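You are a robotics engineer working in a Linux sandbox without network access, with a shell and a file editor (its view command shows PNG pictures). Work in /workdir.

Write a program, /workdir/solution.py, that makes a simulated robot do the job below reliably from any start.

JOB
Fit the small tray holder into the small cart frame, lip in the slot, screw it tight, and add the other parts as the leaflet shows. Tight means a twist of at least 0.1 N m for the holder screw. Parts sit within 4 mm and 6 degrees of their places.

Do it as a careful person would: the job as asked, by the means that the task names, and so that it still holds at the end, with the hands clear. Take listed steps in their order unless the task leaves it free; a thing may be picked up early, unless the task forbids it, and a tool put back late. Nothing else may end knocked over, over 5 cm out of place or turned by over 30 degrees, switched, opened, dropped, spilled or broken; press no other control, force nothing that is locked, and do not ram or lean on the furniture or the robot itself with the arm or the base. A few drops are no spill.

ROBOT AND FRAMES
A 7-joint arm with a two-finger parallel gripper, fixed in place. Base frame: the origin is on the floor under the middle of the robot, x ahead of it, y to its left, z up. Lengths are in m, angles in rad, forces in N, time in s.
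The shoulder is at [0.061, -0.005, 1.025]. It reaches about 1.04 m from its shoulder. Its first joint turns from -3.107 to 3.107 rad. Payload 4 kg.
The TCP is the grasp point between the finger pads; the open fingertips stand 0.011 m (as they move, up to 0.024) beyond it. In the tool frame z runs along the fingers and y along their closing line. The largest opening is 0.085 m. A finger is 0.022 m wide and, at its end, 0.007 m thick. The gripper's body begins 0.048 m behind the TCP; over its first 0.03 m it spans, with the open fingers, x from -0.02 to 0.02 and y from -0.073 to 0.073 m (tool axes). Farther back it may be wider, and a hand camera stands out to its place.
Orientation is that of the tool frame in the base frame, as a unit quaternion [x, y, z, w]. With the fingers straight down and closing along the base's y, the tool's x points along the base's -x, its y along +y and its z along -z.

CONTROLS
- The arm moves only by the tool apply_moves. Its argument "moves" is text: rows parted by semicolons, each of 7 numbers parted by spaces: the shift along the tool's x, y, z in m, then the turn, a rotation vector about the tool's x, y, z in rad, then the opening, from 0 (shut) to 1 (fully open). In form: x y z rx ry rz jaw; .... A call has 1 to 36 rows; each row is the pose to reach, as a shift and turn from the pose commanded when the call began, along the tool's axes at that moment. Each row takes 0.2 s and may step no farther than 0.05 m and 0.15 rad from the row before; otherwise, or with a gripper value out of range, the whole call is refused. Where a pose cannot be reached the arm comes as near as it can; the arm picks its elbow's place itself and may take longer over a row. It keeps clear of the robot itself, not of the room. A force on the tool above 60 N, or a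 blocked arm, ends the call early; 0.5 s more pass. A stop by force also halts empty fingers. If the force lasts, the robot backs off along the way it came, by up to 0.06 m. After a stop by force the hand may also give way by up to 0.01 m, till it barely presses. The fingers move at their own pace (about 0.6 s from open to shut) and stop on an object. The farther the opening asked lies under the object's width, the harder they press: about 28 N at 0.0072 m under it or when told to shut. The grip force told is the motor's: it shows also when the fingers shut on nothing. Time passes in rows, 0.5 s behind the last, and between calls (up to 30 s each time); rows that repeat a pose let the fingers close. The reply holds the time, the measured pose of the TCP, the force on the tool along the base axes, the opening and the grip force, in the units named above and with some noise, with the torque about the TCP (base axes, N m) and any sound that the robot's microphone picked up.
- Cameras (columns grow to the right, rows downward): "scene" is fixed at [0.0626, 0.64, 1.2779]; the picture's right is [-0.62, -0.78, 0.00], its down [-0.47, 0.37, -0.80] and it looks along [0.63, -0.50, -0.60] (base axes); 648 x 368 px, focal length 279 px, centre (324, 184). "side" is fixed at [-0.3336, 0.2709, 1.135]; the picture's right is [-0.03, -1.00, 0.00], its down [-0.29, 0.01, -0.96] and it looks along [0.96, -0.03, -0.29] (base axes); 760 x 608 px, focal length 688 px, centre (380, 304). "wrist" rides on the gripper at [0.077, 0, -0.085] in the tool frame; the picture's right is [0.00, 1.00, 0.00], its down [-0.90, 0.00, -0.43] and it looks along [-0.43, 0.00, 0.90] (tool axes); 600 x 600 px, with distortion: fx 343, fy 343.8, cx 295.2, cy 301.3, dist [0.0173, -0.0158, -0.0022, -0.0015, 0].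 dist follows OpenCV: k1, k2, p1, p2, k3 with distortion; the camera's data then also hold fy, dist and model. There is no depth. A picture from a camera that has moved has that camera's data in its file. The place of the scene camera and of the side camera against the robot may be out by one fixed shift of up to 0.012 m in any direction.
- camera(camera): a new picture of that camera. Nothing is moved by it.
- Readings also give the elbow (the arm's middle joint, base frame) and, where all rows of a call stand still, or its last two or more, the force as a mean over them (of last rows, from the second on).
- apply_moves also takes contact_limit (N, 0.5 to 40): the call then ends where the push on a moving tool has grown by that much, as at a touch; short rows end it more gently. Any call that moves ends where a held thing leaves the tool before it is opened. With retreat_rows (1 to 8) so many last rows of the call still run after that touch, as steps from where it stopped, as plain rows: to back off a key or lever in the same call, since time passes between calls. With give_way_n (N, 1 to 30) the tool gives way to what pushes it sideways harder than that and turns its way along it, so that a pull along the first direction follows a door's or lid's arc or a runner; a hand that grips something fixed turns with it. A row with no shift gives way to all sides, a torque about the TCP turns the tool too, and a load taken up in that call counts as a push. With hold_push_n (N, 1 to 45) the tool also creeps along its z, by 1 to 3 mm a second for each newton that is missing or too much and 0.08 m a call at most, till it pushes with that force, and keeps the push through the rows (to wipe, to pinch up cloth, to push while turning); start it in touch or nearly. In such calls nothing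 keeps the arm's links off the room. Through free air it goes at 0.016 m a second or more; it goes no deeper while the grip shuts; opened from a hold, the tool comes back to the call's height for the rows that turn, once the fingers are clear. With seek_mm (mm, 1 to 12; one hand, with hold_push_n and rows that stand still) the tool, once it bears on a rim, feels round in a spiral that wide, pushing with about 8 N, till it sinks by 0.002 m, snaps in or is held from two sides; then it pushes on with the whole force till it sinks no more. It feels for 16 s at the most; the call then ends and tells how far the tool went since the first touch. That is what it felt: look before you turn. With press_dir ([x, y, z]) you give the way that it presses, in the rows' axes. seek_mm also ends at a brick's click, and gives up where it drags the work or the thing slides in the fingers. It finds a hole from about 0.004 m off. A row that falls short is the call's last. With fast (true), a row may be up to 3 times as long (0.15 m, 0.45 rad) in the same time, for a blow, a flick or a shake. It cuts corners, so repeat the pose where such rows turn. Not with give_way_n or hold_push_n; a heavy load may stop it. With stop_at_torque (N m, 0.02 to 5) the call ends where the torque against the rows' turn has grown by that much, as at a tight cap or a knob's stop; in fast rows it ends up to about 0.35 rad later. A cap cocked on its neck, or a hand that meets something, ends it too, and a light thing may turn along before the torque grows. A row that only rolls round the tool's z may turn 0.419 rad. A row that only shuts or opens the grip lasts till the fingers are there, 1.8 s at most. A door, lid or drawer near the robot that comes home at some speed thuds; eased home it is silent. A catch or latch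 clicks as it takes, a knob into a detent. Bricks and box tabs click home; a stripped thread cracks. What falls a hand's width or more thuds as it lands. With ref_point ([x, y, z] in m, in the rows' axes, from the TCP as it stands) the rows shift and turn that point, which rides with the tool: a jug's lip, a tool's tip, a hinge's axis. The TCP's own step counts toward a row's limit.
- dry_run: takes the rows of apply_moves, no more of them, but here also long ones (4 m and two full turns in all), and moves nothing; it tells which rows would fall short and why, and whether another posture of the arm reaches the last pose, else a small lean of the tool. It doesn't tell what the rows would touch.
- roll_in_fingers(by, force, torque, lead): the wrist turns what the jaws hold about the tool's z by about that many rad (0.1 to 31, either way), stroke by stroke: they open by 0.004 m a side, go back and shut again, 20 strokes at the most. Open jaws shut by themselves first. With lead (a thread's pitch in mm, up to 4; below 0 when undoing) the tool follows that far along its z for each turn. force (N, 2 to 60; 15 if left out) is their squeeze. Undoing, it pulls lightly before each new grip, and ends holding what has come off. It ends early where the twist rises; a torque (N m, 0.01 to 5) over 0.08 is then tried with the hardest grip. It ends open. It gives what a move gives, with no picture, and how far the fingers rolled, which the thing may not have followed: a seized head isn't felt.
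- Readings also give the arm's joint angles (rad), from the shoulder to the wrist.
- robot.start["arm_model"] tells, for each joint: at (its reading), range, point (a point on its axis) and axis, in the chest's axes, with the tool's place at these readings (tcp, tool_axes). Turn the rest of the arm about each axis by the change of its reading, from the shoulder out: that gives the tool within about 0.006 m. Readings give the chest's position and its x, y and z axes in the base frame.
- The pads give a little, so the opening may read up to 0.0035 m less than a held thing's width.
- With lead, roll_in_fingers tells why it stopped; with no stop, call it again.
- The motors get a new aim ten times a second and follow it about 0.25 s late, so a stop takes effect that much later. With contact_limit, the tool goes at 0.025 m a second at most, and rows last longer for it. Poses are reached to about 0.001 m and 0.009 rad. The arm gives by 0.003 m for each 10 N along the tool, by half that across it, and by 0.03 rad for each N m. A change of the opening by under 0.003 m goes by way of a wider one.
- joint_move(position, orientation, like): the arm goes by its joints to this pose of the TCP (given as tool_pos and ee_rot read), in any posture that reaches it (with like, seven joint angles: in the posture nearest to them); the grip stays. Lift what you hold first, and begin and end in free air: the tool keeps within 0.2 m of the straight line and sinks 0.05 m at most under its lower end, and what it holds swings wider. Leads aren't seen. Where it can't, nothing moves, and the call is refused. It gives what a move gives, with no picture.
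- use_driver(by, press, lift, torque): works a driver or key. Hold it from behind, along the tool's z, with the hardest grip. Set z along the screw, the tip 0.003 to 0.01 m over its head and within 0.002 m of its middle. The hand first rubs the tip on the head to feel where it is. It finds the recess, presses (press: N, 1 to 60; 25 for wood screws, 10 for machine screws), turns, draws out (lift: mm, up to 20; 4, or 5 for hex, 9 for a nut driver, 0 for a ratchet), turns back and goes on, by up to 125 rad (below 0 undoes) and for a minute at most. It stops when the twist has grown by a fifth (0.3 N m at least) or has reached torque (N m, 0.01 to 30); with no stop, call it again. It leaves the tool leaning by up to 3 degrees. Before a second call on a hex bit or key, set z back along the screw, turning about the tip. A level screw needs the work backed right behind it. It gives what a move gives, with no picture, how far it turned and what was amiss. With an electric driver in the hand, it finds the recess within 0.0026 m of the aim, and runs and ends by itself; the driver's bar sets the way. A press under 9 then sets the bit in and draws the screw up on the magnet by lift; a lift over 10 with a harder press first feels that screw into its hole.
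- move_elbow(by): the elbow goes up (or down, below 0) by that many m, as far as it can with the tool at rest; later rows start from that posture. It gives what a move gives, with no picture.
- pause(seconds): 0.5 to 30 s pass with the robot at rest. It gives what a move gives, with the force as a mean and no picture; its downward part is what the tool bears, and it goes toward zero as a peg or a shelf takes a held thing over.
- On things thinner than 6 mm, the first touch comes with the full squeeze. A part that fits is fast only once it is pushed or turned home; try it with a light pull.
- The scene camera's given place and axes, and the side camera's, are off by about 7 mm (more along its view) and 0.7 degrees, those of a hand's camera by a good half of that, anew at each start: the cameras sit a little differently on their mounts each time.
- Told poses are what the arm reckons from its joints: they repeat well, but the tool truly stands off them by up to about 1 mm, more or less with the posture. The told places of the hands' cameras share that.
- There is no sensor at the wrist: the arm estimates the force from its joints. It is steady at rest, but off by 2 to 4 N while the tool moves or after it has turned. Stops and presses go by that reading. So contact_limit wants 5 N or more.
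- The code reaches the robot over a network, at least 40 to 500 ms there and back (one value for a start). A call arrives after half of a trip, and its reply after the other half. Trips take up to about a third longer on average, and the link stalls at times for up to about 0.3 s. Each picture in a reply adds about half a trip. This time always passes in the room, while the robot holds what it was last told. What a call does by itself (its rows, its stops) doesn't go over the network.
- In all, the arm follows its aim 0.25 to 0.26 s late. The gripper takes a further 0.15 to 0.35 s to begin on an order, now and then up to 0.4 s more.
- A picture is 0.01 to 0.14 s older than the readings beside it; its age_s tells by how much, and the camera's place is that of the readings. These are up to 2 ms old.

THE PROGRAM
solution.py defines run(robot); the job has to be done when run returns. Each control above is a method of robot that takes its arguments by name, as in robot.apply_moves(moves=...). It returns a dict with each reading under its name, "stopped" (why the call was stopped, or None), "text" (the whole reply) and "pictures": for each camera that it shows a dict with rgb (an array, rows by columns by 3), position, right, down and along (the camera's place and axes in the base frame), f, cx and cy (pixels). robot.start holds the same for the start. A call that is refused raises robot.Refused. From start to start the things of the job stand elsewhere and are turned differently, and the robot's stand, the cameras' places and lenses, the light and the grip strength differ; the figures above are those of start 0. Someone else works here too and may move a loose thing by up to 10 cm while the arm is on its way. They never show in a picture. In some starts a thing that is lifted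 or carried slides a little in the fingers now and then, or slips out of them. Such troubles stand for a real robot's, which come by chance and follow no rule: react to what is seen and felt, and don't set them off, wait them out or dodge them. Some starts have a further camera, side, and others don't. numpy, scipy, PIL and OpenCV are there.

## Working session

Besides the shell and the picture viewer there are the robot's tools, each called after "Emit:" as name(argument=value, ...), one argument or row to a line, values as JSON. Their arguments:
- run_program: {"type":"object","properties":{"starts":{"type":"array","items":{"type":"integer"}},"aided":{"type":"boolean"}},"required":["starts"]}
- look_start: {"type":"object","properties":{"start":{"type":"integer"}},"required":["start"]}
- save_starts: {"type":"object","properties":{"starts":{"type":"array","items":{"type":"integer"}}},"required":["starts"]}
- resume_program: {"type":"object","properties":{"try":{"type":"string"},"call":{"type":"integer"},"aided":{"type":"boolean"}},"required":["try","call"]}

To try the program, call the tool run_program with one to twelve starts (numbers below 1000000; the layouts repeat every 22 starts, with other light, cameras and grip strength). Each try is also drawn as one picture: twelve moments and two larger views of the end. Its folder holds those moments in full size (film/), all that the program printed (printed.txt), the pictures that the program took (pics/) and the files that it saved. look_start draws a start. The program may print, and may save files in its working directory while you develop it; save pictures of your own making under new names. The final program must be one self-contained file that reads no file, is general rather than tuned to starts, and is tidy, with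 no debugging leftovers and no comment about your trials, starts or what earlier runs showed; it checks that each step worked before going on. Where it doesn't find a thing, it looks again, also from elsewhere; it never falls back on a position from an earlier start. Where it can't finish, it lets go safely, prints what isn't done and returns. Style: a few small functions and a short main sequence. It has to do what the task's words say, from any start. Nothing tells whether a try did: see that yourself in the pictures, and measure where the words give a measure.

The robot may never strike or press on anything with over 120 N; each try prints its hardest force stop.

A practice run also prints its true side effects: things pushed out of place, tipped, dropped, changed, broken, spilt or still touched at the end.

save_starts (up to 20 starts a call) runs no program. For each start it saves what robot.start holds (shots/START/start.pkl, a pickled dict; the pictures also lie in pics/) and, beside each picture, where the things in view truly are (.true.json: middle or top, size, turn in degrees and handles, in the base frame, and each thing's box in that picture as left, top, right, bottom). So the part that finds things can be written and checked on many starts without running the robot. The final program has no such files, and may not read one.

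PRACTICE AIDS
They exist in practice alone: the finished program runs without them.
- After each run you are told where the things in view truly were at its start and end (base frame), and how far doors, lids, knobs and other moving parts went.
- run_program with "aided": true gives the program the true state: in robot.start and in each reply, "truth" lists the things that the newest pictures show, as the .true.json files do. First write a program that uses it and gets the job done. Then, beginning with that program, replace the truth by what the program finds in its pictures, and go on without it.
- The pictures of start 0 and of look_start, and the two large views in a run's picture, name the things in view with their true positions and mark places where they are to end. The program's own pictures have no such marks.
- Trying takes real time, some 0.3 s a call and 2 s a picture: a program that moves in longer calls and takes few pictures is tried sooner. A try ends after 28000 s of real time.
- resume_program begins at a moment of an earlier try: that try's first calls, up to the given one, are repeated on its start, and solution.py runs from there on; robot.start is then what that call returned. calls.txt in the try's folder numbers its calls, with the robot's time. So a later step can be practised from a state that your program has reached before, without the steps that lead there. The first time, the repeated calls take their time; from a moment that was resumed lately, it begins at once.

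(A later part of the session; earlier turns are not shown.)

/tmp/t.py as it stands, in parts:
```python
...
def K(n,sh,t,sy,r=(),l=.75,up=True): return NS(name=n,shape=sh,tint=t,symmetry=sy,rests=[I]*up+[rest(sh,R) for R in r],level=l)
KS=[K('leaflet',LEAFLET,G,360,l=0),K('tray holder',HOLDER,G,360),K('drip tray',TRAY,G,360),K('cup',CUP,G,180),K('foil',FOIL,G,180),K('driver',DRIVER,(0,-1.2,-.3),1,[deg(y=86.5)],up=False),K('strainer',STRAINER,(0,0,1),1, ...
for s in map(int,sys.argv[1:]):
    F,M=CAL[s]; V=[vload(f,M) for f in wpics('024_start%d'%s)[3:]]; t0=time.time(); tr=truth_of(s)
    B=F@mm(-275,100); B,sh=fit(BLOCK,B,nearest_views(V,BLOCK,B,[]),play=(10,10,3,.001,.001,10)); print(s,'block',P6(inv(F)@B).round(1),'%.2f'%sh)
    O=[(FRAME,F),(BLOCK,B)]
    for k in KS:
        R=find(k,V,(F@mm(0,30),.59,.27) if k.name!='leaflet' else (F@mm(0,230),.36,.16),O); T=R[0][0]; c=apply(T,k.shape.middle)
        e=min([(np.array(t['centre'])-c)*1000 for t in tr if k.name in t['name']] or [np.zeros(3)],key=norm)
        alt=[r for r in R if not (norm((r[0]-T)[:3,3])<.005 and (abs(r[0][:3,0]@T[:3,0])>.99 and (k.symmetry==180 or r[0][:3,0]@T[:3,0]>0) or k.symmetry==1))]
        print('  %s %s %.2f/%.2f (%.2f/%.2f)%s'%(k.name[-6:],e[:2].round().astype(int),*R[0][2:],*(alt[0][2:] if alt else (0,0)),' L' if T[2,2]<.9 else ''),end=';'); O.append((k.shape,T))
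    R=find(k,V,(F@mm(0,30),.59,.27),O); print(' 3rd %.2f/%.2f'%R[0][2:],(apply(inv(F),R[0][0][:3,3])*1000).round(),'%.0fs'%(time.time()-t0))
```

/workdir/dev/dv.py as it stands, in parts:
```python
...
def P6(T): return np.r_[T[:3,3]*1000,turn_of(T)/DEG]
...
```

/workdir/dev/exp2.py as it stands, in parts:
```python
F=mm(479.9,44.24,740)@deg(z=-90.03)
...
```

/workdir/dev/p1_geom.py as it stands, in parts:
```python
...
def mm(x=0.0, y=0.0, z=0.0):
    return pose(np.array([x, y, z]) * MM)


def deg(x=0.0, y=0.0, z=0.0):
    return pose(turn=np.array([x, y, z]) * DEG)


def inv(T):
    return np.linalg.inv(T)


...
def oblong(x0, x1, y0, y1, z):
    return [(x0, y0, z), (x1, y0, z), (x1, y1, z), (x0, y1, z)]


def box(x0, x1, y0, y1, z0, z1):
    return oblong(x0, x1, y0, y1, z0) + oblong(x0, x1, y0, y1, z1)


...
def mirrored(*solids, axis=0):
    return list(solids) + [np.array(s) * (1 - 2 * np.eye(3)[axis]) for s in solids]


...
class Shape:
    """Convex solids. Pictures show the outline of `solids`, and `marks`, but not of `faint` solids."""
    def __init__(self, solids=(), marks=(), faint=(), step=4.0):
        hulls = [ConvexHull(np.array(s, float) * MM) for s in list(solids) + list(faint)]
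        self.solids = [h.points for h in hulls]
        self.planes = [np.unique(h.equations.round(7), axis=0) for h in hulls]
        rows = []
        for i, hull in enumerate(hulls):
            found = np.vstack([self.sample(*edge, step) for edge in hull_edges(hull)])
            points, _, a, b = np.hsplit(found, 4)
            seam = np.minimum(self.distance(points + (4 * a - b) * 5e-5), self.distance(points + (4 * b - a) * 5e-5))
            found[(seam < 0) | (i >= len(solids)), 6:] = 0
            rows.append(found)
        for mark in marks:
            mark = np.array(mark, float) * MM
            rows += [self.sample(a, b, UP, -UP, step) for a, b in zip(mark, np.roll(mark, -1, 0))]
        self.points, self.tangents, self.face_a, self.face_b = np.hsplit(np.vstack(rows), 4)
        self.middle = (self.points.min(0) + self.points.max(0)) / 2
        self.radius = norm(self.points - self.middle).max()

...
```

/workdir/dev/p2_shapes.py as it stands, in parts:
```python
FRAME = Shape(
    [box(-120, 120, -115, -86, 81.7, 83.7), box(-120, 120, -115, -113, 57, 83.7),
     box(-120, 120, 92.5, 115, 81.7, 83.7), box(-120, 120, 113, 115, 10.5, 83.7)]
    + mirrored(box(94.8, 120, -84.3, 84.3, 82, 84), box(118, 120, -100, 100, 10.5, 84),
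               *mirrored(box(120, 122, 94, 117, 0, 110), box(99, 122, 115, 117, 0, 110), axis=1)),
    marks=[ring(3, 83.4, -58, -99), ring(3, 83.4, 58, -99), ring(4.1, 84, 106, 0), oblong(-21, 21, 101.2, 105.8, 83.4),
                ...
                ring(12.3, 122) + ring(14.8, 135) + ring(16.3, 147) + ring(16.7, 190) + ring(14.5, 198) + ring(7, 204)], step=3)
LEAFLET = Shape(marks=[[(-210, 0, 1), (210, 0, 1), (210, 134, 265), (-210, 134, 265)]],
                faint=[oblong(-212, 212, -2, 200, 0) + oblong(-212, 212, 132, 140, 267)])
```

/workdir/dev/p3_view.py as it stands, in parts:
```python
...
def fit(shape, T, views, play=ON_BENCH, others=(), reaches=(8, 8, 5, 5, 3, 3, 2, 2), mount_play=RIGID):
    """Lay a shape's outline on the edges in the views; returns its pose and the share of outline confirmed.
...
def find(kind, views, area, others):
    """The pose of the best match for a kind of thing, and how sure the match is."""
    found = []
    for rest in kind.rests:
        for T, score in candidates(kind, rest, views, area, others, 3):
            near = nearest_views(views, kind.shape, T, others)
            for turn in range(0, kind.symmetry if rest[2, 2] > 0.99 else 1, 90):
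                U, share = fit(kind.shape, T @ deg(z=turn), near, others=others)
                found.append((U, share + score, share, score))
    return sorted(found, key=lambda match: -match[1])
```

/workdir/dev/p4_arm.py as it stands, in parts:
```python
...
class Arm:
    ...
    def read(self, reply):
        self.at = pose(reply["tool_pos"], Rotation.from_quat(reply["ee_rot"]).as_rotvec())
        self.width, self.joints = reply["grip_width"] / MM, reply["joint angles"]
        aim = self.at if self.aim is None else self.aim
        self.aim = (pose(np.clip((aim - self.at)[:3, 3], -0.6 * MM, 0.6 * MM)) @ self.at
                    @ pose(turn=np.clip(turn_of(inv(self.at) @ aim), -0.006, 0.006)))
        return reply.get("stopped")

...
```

```bash
cd /workdir; python3 - <<'E'
p='/workdir/dev/p2_shapes.py'; s=open(p).read(); s=s[:s.index('LEAFLET')]+'''LEAFLET = Shape(marks=[[(-210, 0, 1), (210, 0, 1), (210, 134, 265), (-210, 134, 265)]],
                faint=[oblong(-210, 210, 0, 200, 0) + oblong(-210, 210, 135, 140, 265)], step=10)
SURROUNDS = Shape(faint=mirrored(box(596, 900, -500, 450, -2, 0))
                  + [box(-600, 600, -500, -242, -2, 0), box(-900, 900, 455, 700, 0, 900), box(332, 850, 302, 455, 0, 150)], step=30)


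'''
open(p,'w').write(s)
p='/workdir/dev/p1_geom.py'; s=open(p).read()
s=s.replace("        self.solids = [h.points for h in hulls]\n","")
s=s.replace("        for mark in marks:","        self.solids = [np.vstack([hull.points, found[:, :3]]) for hull, found in zip(hulls, rows)]\n        for mark in marks:")
open(p,'w').write(s)
p='/workdir/dev/p3_view.py'; s=open(p).read()
s=s.replace("share + score","share * score").replace("others, 3):","others, 4):")
open(p,'w').write(s)
p='/tmp/t.py'; s=open(p).read()
s=s.replace("    B=F@mm(-275,100);","    F,sh=fit(FRAME,F,V,mount_play=(4,4,4,.5,.5,.5)); print(P6(F),P6(M),'%.2f'%sh)\n    B=F@mm(-275,100);").replace("O=[(FRAME,F),","O=[(SURROUNDS,F),(FRAME,F),").replace("K('leaflet',LEAFLET,G,360,l=0)","K('leaflet',LEAFLET,G,1,[deg(z=a) for a in (-8,-4,0,4,8)],l=0,up=False)").replace("(F@mm(0,230),.36,.16)","(F@mm(0,300),.36,.2)")
s=s.replace("O.append((k.shape,T))","O.append((k.shape,T))\n        if k.name=='leaflet': print(P6(inv(F)@T)[[0,1,5]].round(),end='')")
open(p,'w').write(s)
E
export OMP_NUM_THREADS=1; (python3 /tmp/t.py 22 23 24 25 26 27 > /tmp/o1 2>&1 &  python3 /tmp/t.py 28 29 30 38 41 43 >/tmp/o2 2>&1; wait); cat /tmp/o1 /tmp/o2 | sed 's/  */ /g; s/0\.\([0-9][0-9]\)/.\1/g'
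```

```text
[519.36 298.41 739.97 -0. 0. -44.95] [-2.38 3. 4.18 -.29 .38 .24] .89
22 block [-274.6 100.3 -0.3 -0. -0. 0. ] 1.00
 eaflet [0 0] .92/.44 (.73/.39);[-16. 237. 0.] holder [0 1] .87/.45 (.54/.45); p tray [ 1 -1] .95/.31 (.90/.31); cup [ 0 -1] .95/.68 (.71/.52); foil [ 0 -1] .93/.59 (.73/.42); driver [0 0] .78/.38 (.23/.38) L; rainer [1 1] .90/.55 (.40/.21); clip [1 0] .93/.52 (.47/.52); screw [1 0] .83/.44 (.74/.46); screw [1 0] .74/.46 (.47/.43); 3rd .47/.43 [237. 195. 3.] 18s
[578.7 -57. 739.99 -0. -0. -9.03] [ 1.29 2.54 -.65 .02 0.1 .71] .92
23 block [-275.2 100.2 -0.3 -0. 0. 0. ] 1.00
 eaflet [0 0] .86/.23 (.71/.19);[-87. 205. -4.] holder [0 1] .83/.45 (.58/.45); p tray [1 1] .94/.30 (.90/.30); cup [0 1] .94/.67 (.68/.50); foil [0 1] .96/.55 (.73/.38); driver [0 1] .77/.35 (.21/.35) L; rainer [0 0] .96/.56 (.38/.22); clip [0 0] .85/.58 (.35/.58); screw [0 0] .81/.37 (.69/.40); screw [0 1] .67/.40 (.64/.30); 3rd .64/.30 [393. 78. -0.] 18s
[59.47 157.52 739.97 -0. 0. -44.98] [ 1.73 -1.42 -.57 .07 -.06 -0.2 ] .92
24 block [-275.2 100. -0.7 0. 0. -0. ] 1.00
 eaflet [0 0] .85/.19 (.72/.17);[-79. 197. 0.] holder [1 0] .85/.44 (.56/.44); p tray [0 0] .97/.32 (.93/.32); cup [ 1 -1] .86/.62 (.36/.62); foil [0 0] .97/.58 (.73/.39); driver [0 1] .77/.35 (.20/.37) L; rainer [ 0 -1] .96/.56 (.44/.24); clip [ 1 -1] .88/.46 (.74/.25) L; screw [1 0] .78/.45 (.79/.41); screw [0 0] .79/.41 (.52/.43); 3rd .52/.43 [324. 49. -0.] 18s
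[ 333.93 -414.41 739.98 -0. 0. -134.99] [-1.44 6.47 -3.79 -.45 .08 -.14] .94
25 block [-274.9 100.2 -0.6 -0. -0. 0. ] 1.00
 eaflet [0 0] .73/.22 (.53/.18);[-16. 197. 7.] holder [0 1] .84/.45 (.56/.45); p tray [0 1] .97/.33 (.89/.33); cup [1 0] .94/.65 (.74/.52); foil [0 0] .96/.60 (.74/.43); driver [376 496] .31/.44 (.23/.41) L; rainer [1 0] .98/.51 (.51/.23); clip [0 0] .96/.57 (.30/.57); screw [0 1] .86/.50 (.83/.44); screw [0 0] .83/.44 (.57/.35); 3rd .57/.35 [285. 10. -0.] 19s
[ 629.15 -206.56 74.02 0. -0. -90. ] [ 2.11 -.03 -5.66 -.26 .17 -.16] .93
26 block [-275.2 100.1 -0.2 -0. -0. 0. ] 1.00
 eaflet [0 0] .93/.33 (.79/.30);[-72. 221. -3.] holder [0 0] .90/.47 (.54/.47); p tray [0 0] .95/.29 (.89/.29); cup [0 0] .91/.68 (.67/.52); foil [0 0] .93/.57 (.73/.42); driver [-220 806] .22/.39 (.20/.40) L; rainer [-1 1] .96/.59 (.47/.25); clip [0 0] .91/.54 (.39/.54); screw [-1 0] .95/.44 (.88/.43); screw [ 0 -1] .88/.43 (.50/.35); 3rd .50/.35 [392. 135. 3.] 18s
[ 578.25 -157.62 740. -0. -0. -9.03] [ .09 -3.69 -.28 .24 -.17 .17] .91
27 block [-275. 100.4 -0.2 -0. 0. -0. ] 1.00
 eaflet [0 0] .88/.41 (.80/.38);[-30. 231. 1.] holder [0 1] .86/.47 (.60/.47); p tray [2 2] .98/.31 (.93/.31); cup [1 1] .95/.66 (.73/.54); foil [1 1] .98/.57 (.79/.42); driver [1 2] .67/.36 (.14/.37) L; rainer [1 3] .92/.53 (.50/.22); clip [1 1] .96/.50 (.47/.50); screw [1 1] .80/.41 (.73/.40); screw [1 1] .73/.40 (.47/.42); 3rd .45/.42 [280. 146. 3.] 18s
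[ 528.79 -155.98 739.98 0. 0. -89.97] [ 2.99 -4.74 -8.28 .18 -.07 .02] .92
28 block [-274.6 100.5 -0.5 -0. 0. -0. ] 1.00
 eaflet [0 0] .77/.18 (.45/.18);[ 24. 222. 2.] holder [0 0] .90/.43 (.55/.43); p tray [ 0 -1] .97/.30 (.90/.30); cup [0 0] .91/.68 (.76/.51); foil [ 0 -1] .93/.55 (.73/.40); driver [0 1] .68/.36 (.16/.36) L; rainer [ 0 -1] .93/.55 (.45/.25); clip [ 0 -1] .89/.41 (.53/.28); screw [0 0] .90/.43 (.87/.39); screw [0 0] .87/.39 (.42/.40); 3rd .42/.40 [397. 126. 3.] 18s
[ 428.17 -406.21 74.01 -0. -0. -9.02] [ 3.18 .19 -9.33 .18 .34 .35] .92
29 block [-275. 100.1 -0.3 0. 0. 0. ] 1.00
 eaflet [0 0] .88/.24 (.82/.25);[-89. 223. -3.] holder [1 0] .89/.44 (.59/.44); p tray [ 1 -1] .96/.30 (.93/.30); cup [1 0] .93/.67 (.72/.51); foil [ 0 -1] .97/.55 (.74/.39); driver [1 1] .80/.37 (.17/.37) L; rainer [0 0] .88/.53 (.47/.22); clip [1 0] .93/.50 (.35/.50); screw [1 0] .79/.42 (.84/.39); screw [1 0] .85/.39 (.44/.38); 3rd .44/.38 [197. 115. 3.] 17s
[377.93 370.1 740. -0. 0. -45.06] [-3.13 -2.36 -3.2 -.16 .08 -.03] .91
30 block [-275.1 99.8 -0.6 -0. 0. 0. ] 1.00
 eaflet [-2 -4] .84/.34 (.71/.29);[ -5. 217. -6.] holder [ 1 -1] .85/.44 (.62/.44); p tray [ 1 -1] .97/.31 (.93/.31); cup [ 0 -1] .97/.63 (.70/.44); foil [ 1 -1] .96/.48 (.77/.38); driver [0 0] .67/.35 (.61/.32) L; rainer [1 0] .91/.56 (.41/.22); clip [ 0 -1] .96/.50 (.74/.26) L; screw [1 0] .71/.35 (.65/.37); screw [ 0 -1] .65/.37 (.56/.38); 3rd .56/.38 [380. 79. 3.] 18s
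[ 581.7 -307.52 740. -0. -0. -134.97] [ 3.48 1.83 6.88 .14 .18 -.09] .88
38 block [-274.9 100. -0.4 0. -0. -0. ] 1.00
 eaflet [0 0] .80/.08 (.63/.09);[-68. 176. -3.] holder [0 0] .83/.52 (.51/.52); p tray [ 0 -1] .95/.31 (.89/.31); cup [0 0] .95/.69 (.70/.56); foil [0 0] .93/.57 (.74/.42); driver [0 0] .71/.39 (.25/.37) L; rainer [ 0 -1] .90/.50 (.39/.24); clip [0 1] .84/.44 (.50/.44); screw [-34 78] 1.00/.44 (.87/.42); screw [ 0 -1] .89/.42 (.38/.47); 3rd .37/.47 [331. 152. 0.] 18s
[ 577.6 -256.62 739.98 -0. 0. -9.06] [-3.01 -.79 -3.63 .19 -.41 -.32] .90
41 block [-274.5 100.2 -0.4 -0. -0. -0. ] 1.00
 eaflet [0 0] .80/.17 (.38/.14);[-46. 188. -4.] holder [1 1] .87/.43 (.59/.43); p tray [2 0] .97/.30 (.92/.30); cup [1 0] .92/.66 (.76/.49); foil [1 0] .95/.59 (.73/.42); driver [1 2] .79/.38 (.29/.39) L; rainer [ 2 -1] .82/.51 (.56/.21); clip [1 1] .84/.52 (.71/.27) L; screw [1 1] .92/.47 (.79/.40); screw [1 1] .79/.40 (.40/.43); 3rd .42/.43 [320. 212. -0.] 18s
[591.66 157.28 739.99 0. -0. -45.03] [ .48 2.6 -1.32 0.1 -.43 -.08] .91
43 block [-275.2 99.9 -0.7 -0. -0. 0. ] 1.00
 eaflet [0 0] .91/.44 (.68/.39);[ 15. 233. 2.] holder [-1 0] .87/.44 (.55/.44); p tray [-1 1] .94/.30 (.85/.30); cup [-1 0] .98/.64 (.72/.52); foil [-2 0] .95/.53 (.56/.39); driver [-1 0] .70/.35 (.16/.36) L; rainer [-1 0] .94/.56 (.43/.22); clip [-1 0] .89/.46 (.49/.46); screw [-1 0] .85/.43 (.85/.39); screw [-1 0] .85/.39 (.44/.40); 3rd .44/.40 [383. 122. 3.] 18s
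```

```bash
cd /workdir && ls && ls dev && cat dev/p1_geom.py dev/p2_shapes.py
```

```text
dev
pics
runs
shots
solution.py
start0
ba.py
base.py
cal.pkl
dv.py
exp.py
exp2.py
frames.pkl
geofit.py
mk.sh
mont.py
ov.py
p1_geom.py
p2_shapes.py
p3_view.py
p4_arm.py
truth.py
util.py
"""Assemble the grease catcher: holder, two screws, cup, foil, tray, strainer, clip."""
from functools import lru_cache

import cv2
import numpy as np
from scipy.spatial import ConvexHull
from scipy.spatial.transform import Rotation

MM = 0.001
DEG = np.pi / 180
BENCH_Z = 0.74
UP = np.array([0.0, 0.0, 1.0])
SHOULDER = np.array([0.061, -0.005, 1.025])
UPPER_ARM, FOREARM, HAND_LENGTH = 0.4208, 0.3143, 0.3095


# ---------------------------------------------------------------- poses (4 x 4)

def pose(shift=(0, 0, 0), turn=(0, 0, 0)):
    T = np.eye(4)
    T[:3, :3] = Rotation.from_rotvec(np.array(turn, float)).as_matrix()
    T[:3, 3] = shift
    return T


def mm(x=0.0, y=0.0, z=0.0):
    return pose(np.array([x, y, z]) * MM)


def deg(x=0.0, y=0.0, z=0.0):
    return pose(turn=np.array([x, y, z]) * DEG)


def inv(T):
    return np.linalg.inv(T)


def apply(T, points):
    return np.asarray(points) @ T[:3, :3].T + T[:3, 3]


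def turn_of(T):
    return Rotation.from_matrix(T[:3, :3]).as_rotvec()


def norm(v):
    return np.linalg.norm(v, axis=-1)


def unit(v):
    return v / np.maximum(norm(v), 1e-12)[..., None]


def wrap(angle):
    return (angle + np.pi) % (2 * np.pi) - np.pi


def close(A, B, shift, turn):
    """Whether two poses agree within so many mm and degrees."""
    return norm((A - B)[:3, 3]) < shift * MM and norm(turn_of(inv(A) @ B)) < turn * DEG


# ---------------------------------------------------------------- shapes (drawn in mm)

def oblong(x0, x1, y0, y1, z):
    return [(x0, y0, z), (x1, y0, z), (x1, y1, z), (x0, y1, z)]


def box(x0, x1, y0, y1, z0, z1):
    return oblong(x0, x1, y0, y1, z0) + oblong(x0, x1, y0, y1, z1)


def rim(x, y, z):
    return oblong(-x, x, -y, y, z)


def ring(r, z, x=0.0, y=0.0):
    return [(x + r * np.cos(a), y + r * np.sin(a), z) for a in np.arange(24) * 15 * DEG]


def mirrored(*solids, axis=0):
    return list(solids) + [np.array(s) * (1 - 2 * np.eye(3)[axis]) for s in solids]


def hull_edges(hull):
    """The edges of a convex hull, each with the normals of its two faces."""
    normals = hull.equations[:, :3]
    for i, neighbours in enumerate(hull.neighbors):
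        for k, j in enumerate(neighbours):
            if i < j and normals[i] @ normals[j] < 0.9999:
                a, b = hull.points[np.delete(hull.simplices[i], k)]
                yield a, b, normals[i], normals[j]


class Shape:
    """Convex solids. Pictures show the outline of `solids`, and `marks`, but not of `faint` solids."""

    def __init__(self, solids=(), marks=(), faint=(), step=4.0):
        hulls = [ConvexHull(np.array(s, float) * MM) for s in list(solids) + list(faint)]
        self.planes = [np.unique(h.equations.round(7), axis=0) for h in hulls]
        rows = []
        for i, hull in enumerate(hulls):
            found = np.vstack([self.sample(*edge, step) for edge in hull_edges(hull)])
            points, _, a, b = np.hsplit(found, 4)
            seam = np.minimum(self.distance(points + (4 * a - b) * 5e-5), self.distance(points + (4 * b - a) * 5e-5))
            found[(seam < 0) | (i >= len(solids)), 6:] = 0
            rows.append(found)
        self.solids = [np.vstack([hull.points, found[:, :3]]) for hull, found in zip(hulls, rows)]
        for mark in marks:
            mark = np.array(mark, float) * MM
            rows += [self.sample(a, b, UP, -UP, step) for a, b in zip(mark, np.roll(mark, -1, 0))]
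        self.points, self.tangents, self.face_a, self.face_b = np.hsplit(np.vstack(rows), 4)
        self.middle = (self.points.min(0) + self.points.max(0)) / 2
        self.radius = norm(self.points - self.middle).max()

    @staticmethod
    def sample(a, b, face_a, face_b, step):
        n = max(1, round(norm(b - a) / (step * MM)))
        points = a + (b - a) * (np.arange(n)[:, None] + 0.5) / n
        return np.hstack([points, np.tile(np.r_[unit(b - a), face_a, face_b], (n, 1))])

    def distance(self, points):
        """How far each point is outside the shape, at the least."""
        return np.min([(p[:, :3] @ points.T + p[:, 3:]).max(0) for p in self.planes], axis=0)

    def hides(self, points, eye, margin=-0.1 * MM):
        """Which points the shape hides from the eye."""
        hidden = np.zeros(len(points), bool)
        for p in self.planes:
            start = p[:, :3] @ points.T + p[:, 3:] - margin
            slope = p[:, :3] @ (eye - points).T + 1e-12
            cut = -start / slope
            enter = np.where(slope < 0, cut, 0).max(0)
            leave = np.where(slope > 0, cut, 0.9).min(0)
            hidden |= enter < leave
        return hidden

    def outline(self, eye):
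        """Indices of the points that show as an edge from the eye."""
        sight = eye - self.points
        index = np.flatnonzero((sight * self.face_a).sum(1) * (sight * self.face_b).sum(1) < 0)
        return index[~self.hides(self.points[index], eye)]



FRAME = Shape(
    [box(-120, 120, -115, -86, 81.7, 83.7), box(-120, 120, -115, -113, 57, 83.7),
     box(-120, 120, 92.5, 115, 81.7, 83.7), box(-120, 120, 113, 115, 10.5, 83.7)]
    + mirrored(box(94.8, 120, -84.3, 84.3, 82, 84), box(118, 120, -100, 100, 10.5, 84),
               *mirrored(box(120, 122, 94, 117, 0, 110), box(99, 122, 115, 117, 0, 110), axis=1)),
    marks=[ring(3, 83.4, -58, -99), ring(3, 83.4, 58, -99), ring(4.1, 84, 106, 0), oblong(-21, 21, 101.2, 105.8, 83.4),
           [(26, 103.5, 83.7), (35.7, 109, 83.7), (35.7, 98, 83.7)]],
    faint=mirrored(*mirrored(box(122, 144, 94, 114, 0, 5), axis=1)))
HOLDER = Shape(
    [box(-85, 85, 78.3, 104.2, 37.7, 39.4), box(-85, 85, 78.3, 80, 37.7, 52.6)]
    + mirrored(box(-65.5, 65.5, 40.2, 48, 0, 1.5), axis=1)
    + mirrored(box(83.5, 85, -74, 80, 37.7, 57.3), box(65.5, 85, -80.7, 80, 37.7, 39.4),
               box(46.3, 85, -111.2, -80.7, 37.7, 39.4), box(68.4, 83, -79.5, -78, 37.7, 46),
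               box(64, 65.5, -48, 48, 0, 39.4), box(50.5, 65.5, -48, 48, 0, 1.5)),
    marks=[ring(4, 39.2, -58, -99.2), ring(4, 39.2, 58, -99.2), oblong(-72.5, -32, 86.4, 98.5, 39.4)],
    faint=[box(-19, 19, 102.7, 104.2, 26, 38)])
CUP = Shape([box(-55, 55, -45, 45, 28.3, 30), rim(40.7, 31.5, 0) + rim(48.3, 38.3, 28.3)], marks=[rim(46.8, 36.8, 30)])
FOIL = Shape(marks=[rim(48.5, 38.5, 33), rim(42.7, 32.7, 33)],
             faint=[box(-48.5, 48.5, -38.5, 38.5, 32, 33), rim(38.3, 28.3, 0) + rim(43.5, 33.5, 32)])
TRAY = Shape([box(-23.2, 23.2, -73.2, -62.8, 22, 45.3)],
             marks=[rim(81, 76, 31), rim(60.7, 57.6, 21.9), rim(38, 36, 2.2), ring(10.3, 2.2)],
             faint=[box(-38, 38, -36, 36, 0, 1.5)] + mirrored(box(60.7, 81, -76, 76, 20.5, 21.9), box(80, 81, -76, 76, 21, 31))
             + mirrored(box(-81, 81, 57.6, 76, 20.5, 21.9), box(-81, 81, 75, 76, 21, 31), axis=1))
SCREW = Shape([ring(5.2, 16.2) + ring(5.2, 20.5) + ring(4, 21.8), ring(3, 0) + ring(3, 16.2)], step=1.5)
STRAINER = Shape([ring(20, 7) + ring(20, 9), ring(6.6, 9) + ring(6.6, 27) + ring(5.8, 28)],
                 faint=[ring(8, 0) + ring(8, 7)], step=2)
CLIP = Shape([box(-8.7, 8.7, -13.7, 13.7, 8.6, 17), ring(3.3, 0) + ring(3.3, 8.6)]
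             + mirrored(box(-8.7, 8.7, 8, 13.7, 17, 34.5), box(-8.7, 8.7, 5, 13.7, 29.3, 34.5), axis=1), step=2)
BLOCK = Shape(marks=[rim(100.3, 26.3, 14), ring(9.8, 14, 68), ring(4.2, 14, 18), ring(3, 14, -28), ring(3, 14, -72)],
              faint=[box(-100, 100, -26, 26, 0, 14)])
DRIVER = Shape([ring(0.8, 0) + ring(3, 4) + ring(3, 99), ring(9, 99) + ring(12, 102) + ring(13, 108) + ring(12.3, 122),
                ring(12.3, 122) + ring(14.8, 135) + ring(16.3, 147) + ring(16.7, 190) + ring(14.5, 198) + ring(7, 204)], step=3)
LEAFLET = Shape(marks=[[(-210, 0, 1), (210, 0, 1), (210, 134, 265), (-210, 134, 265)]],
                faint=[oblong(-210, 210, 0, 200, 0) + oblong(-210, 210, 135, 140, 265)], step=10)
SURROUNDS = Shape(faint=mirrored(box(596, 900, -500, 450, -2, 0))
                  + [box(-600, 600, -500, -242, -2, 0), box(-900, 900, 455, 700, 0, 900), box(332, 850, 302, 455, 0, 150)], step=30)
```

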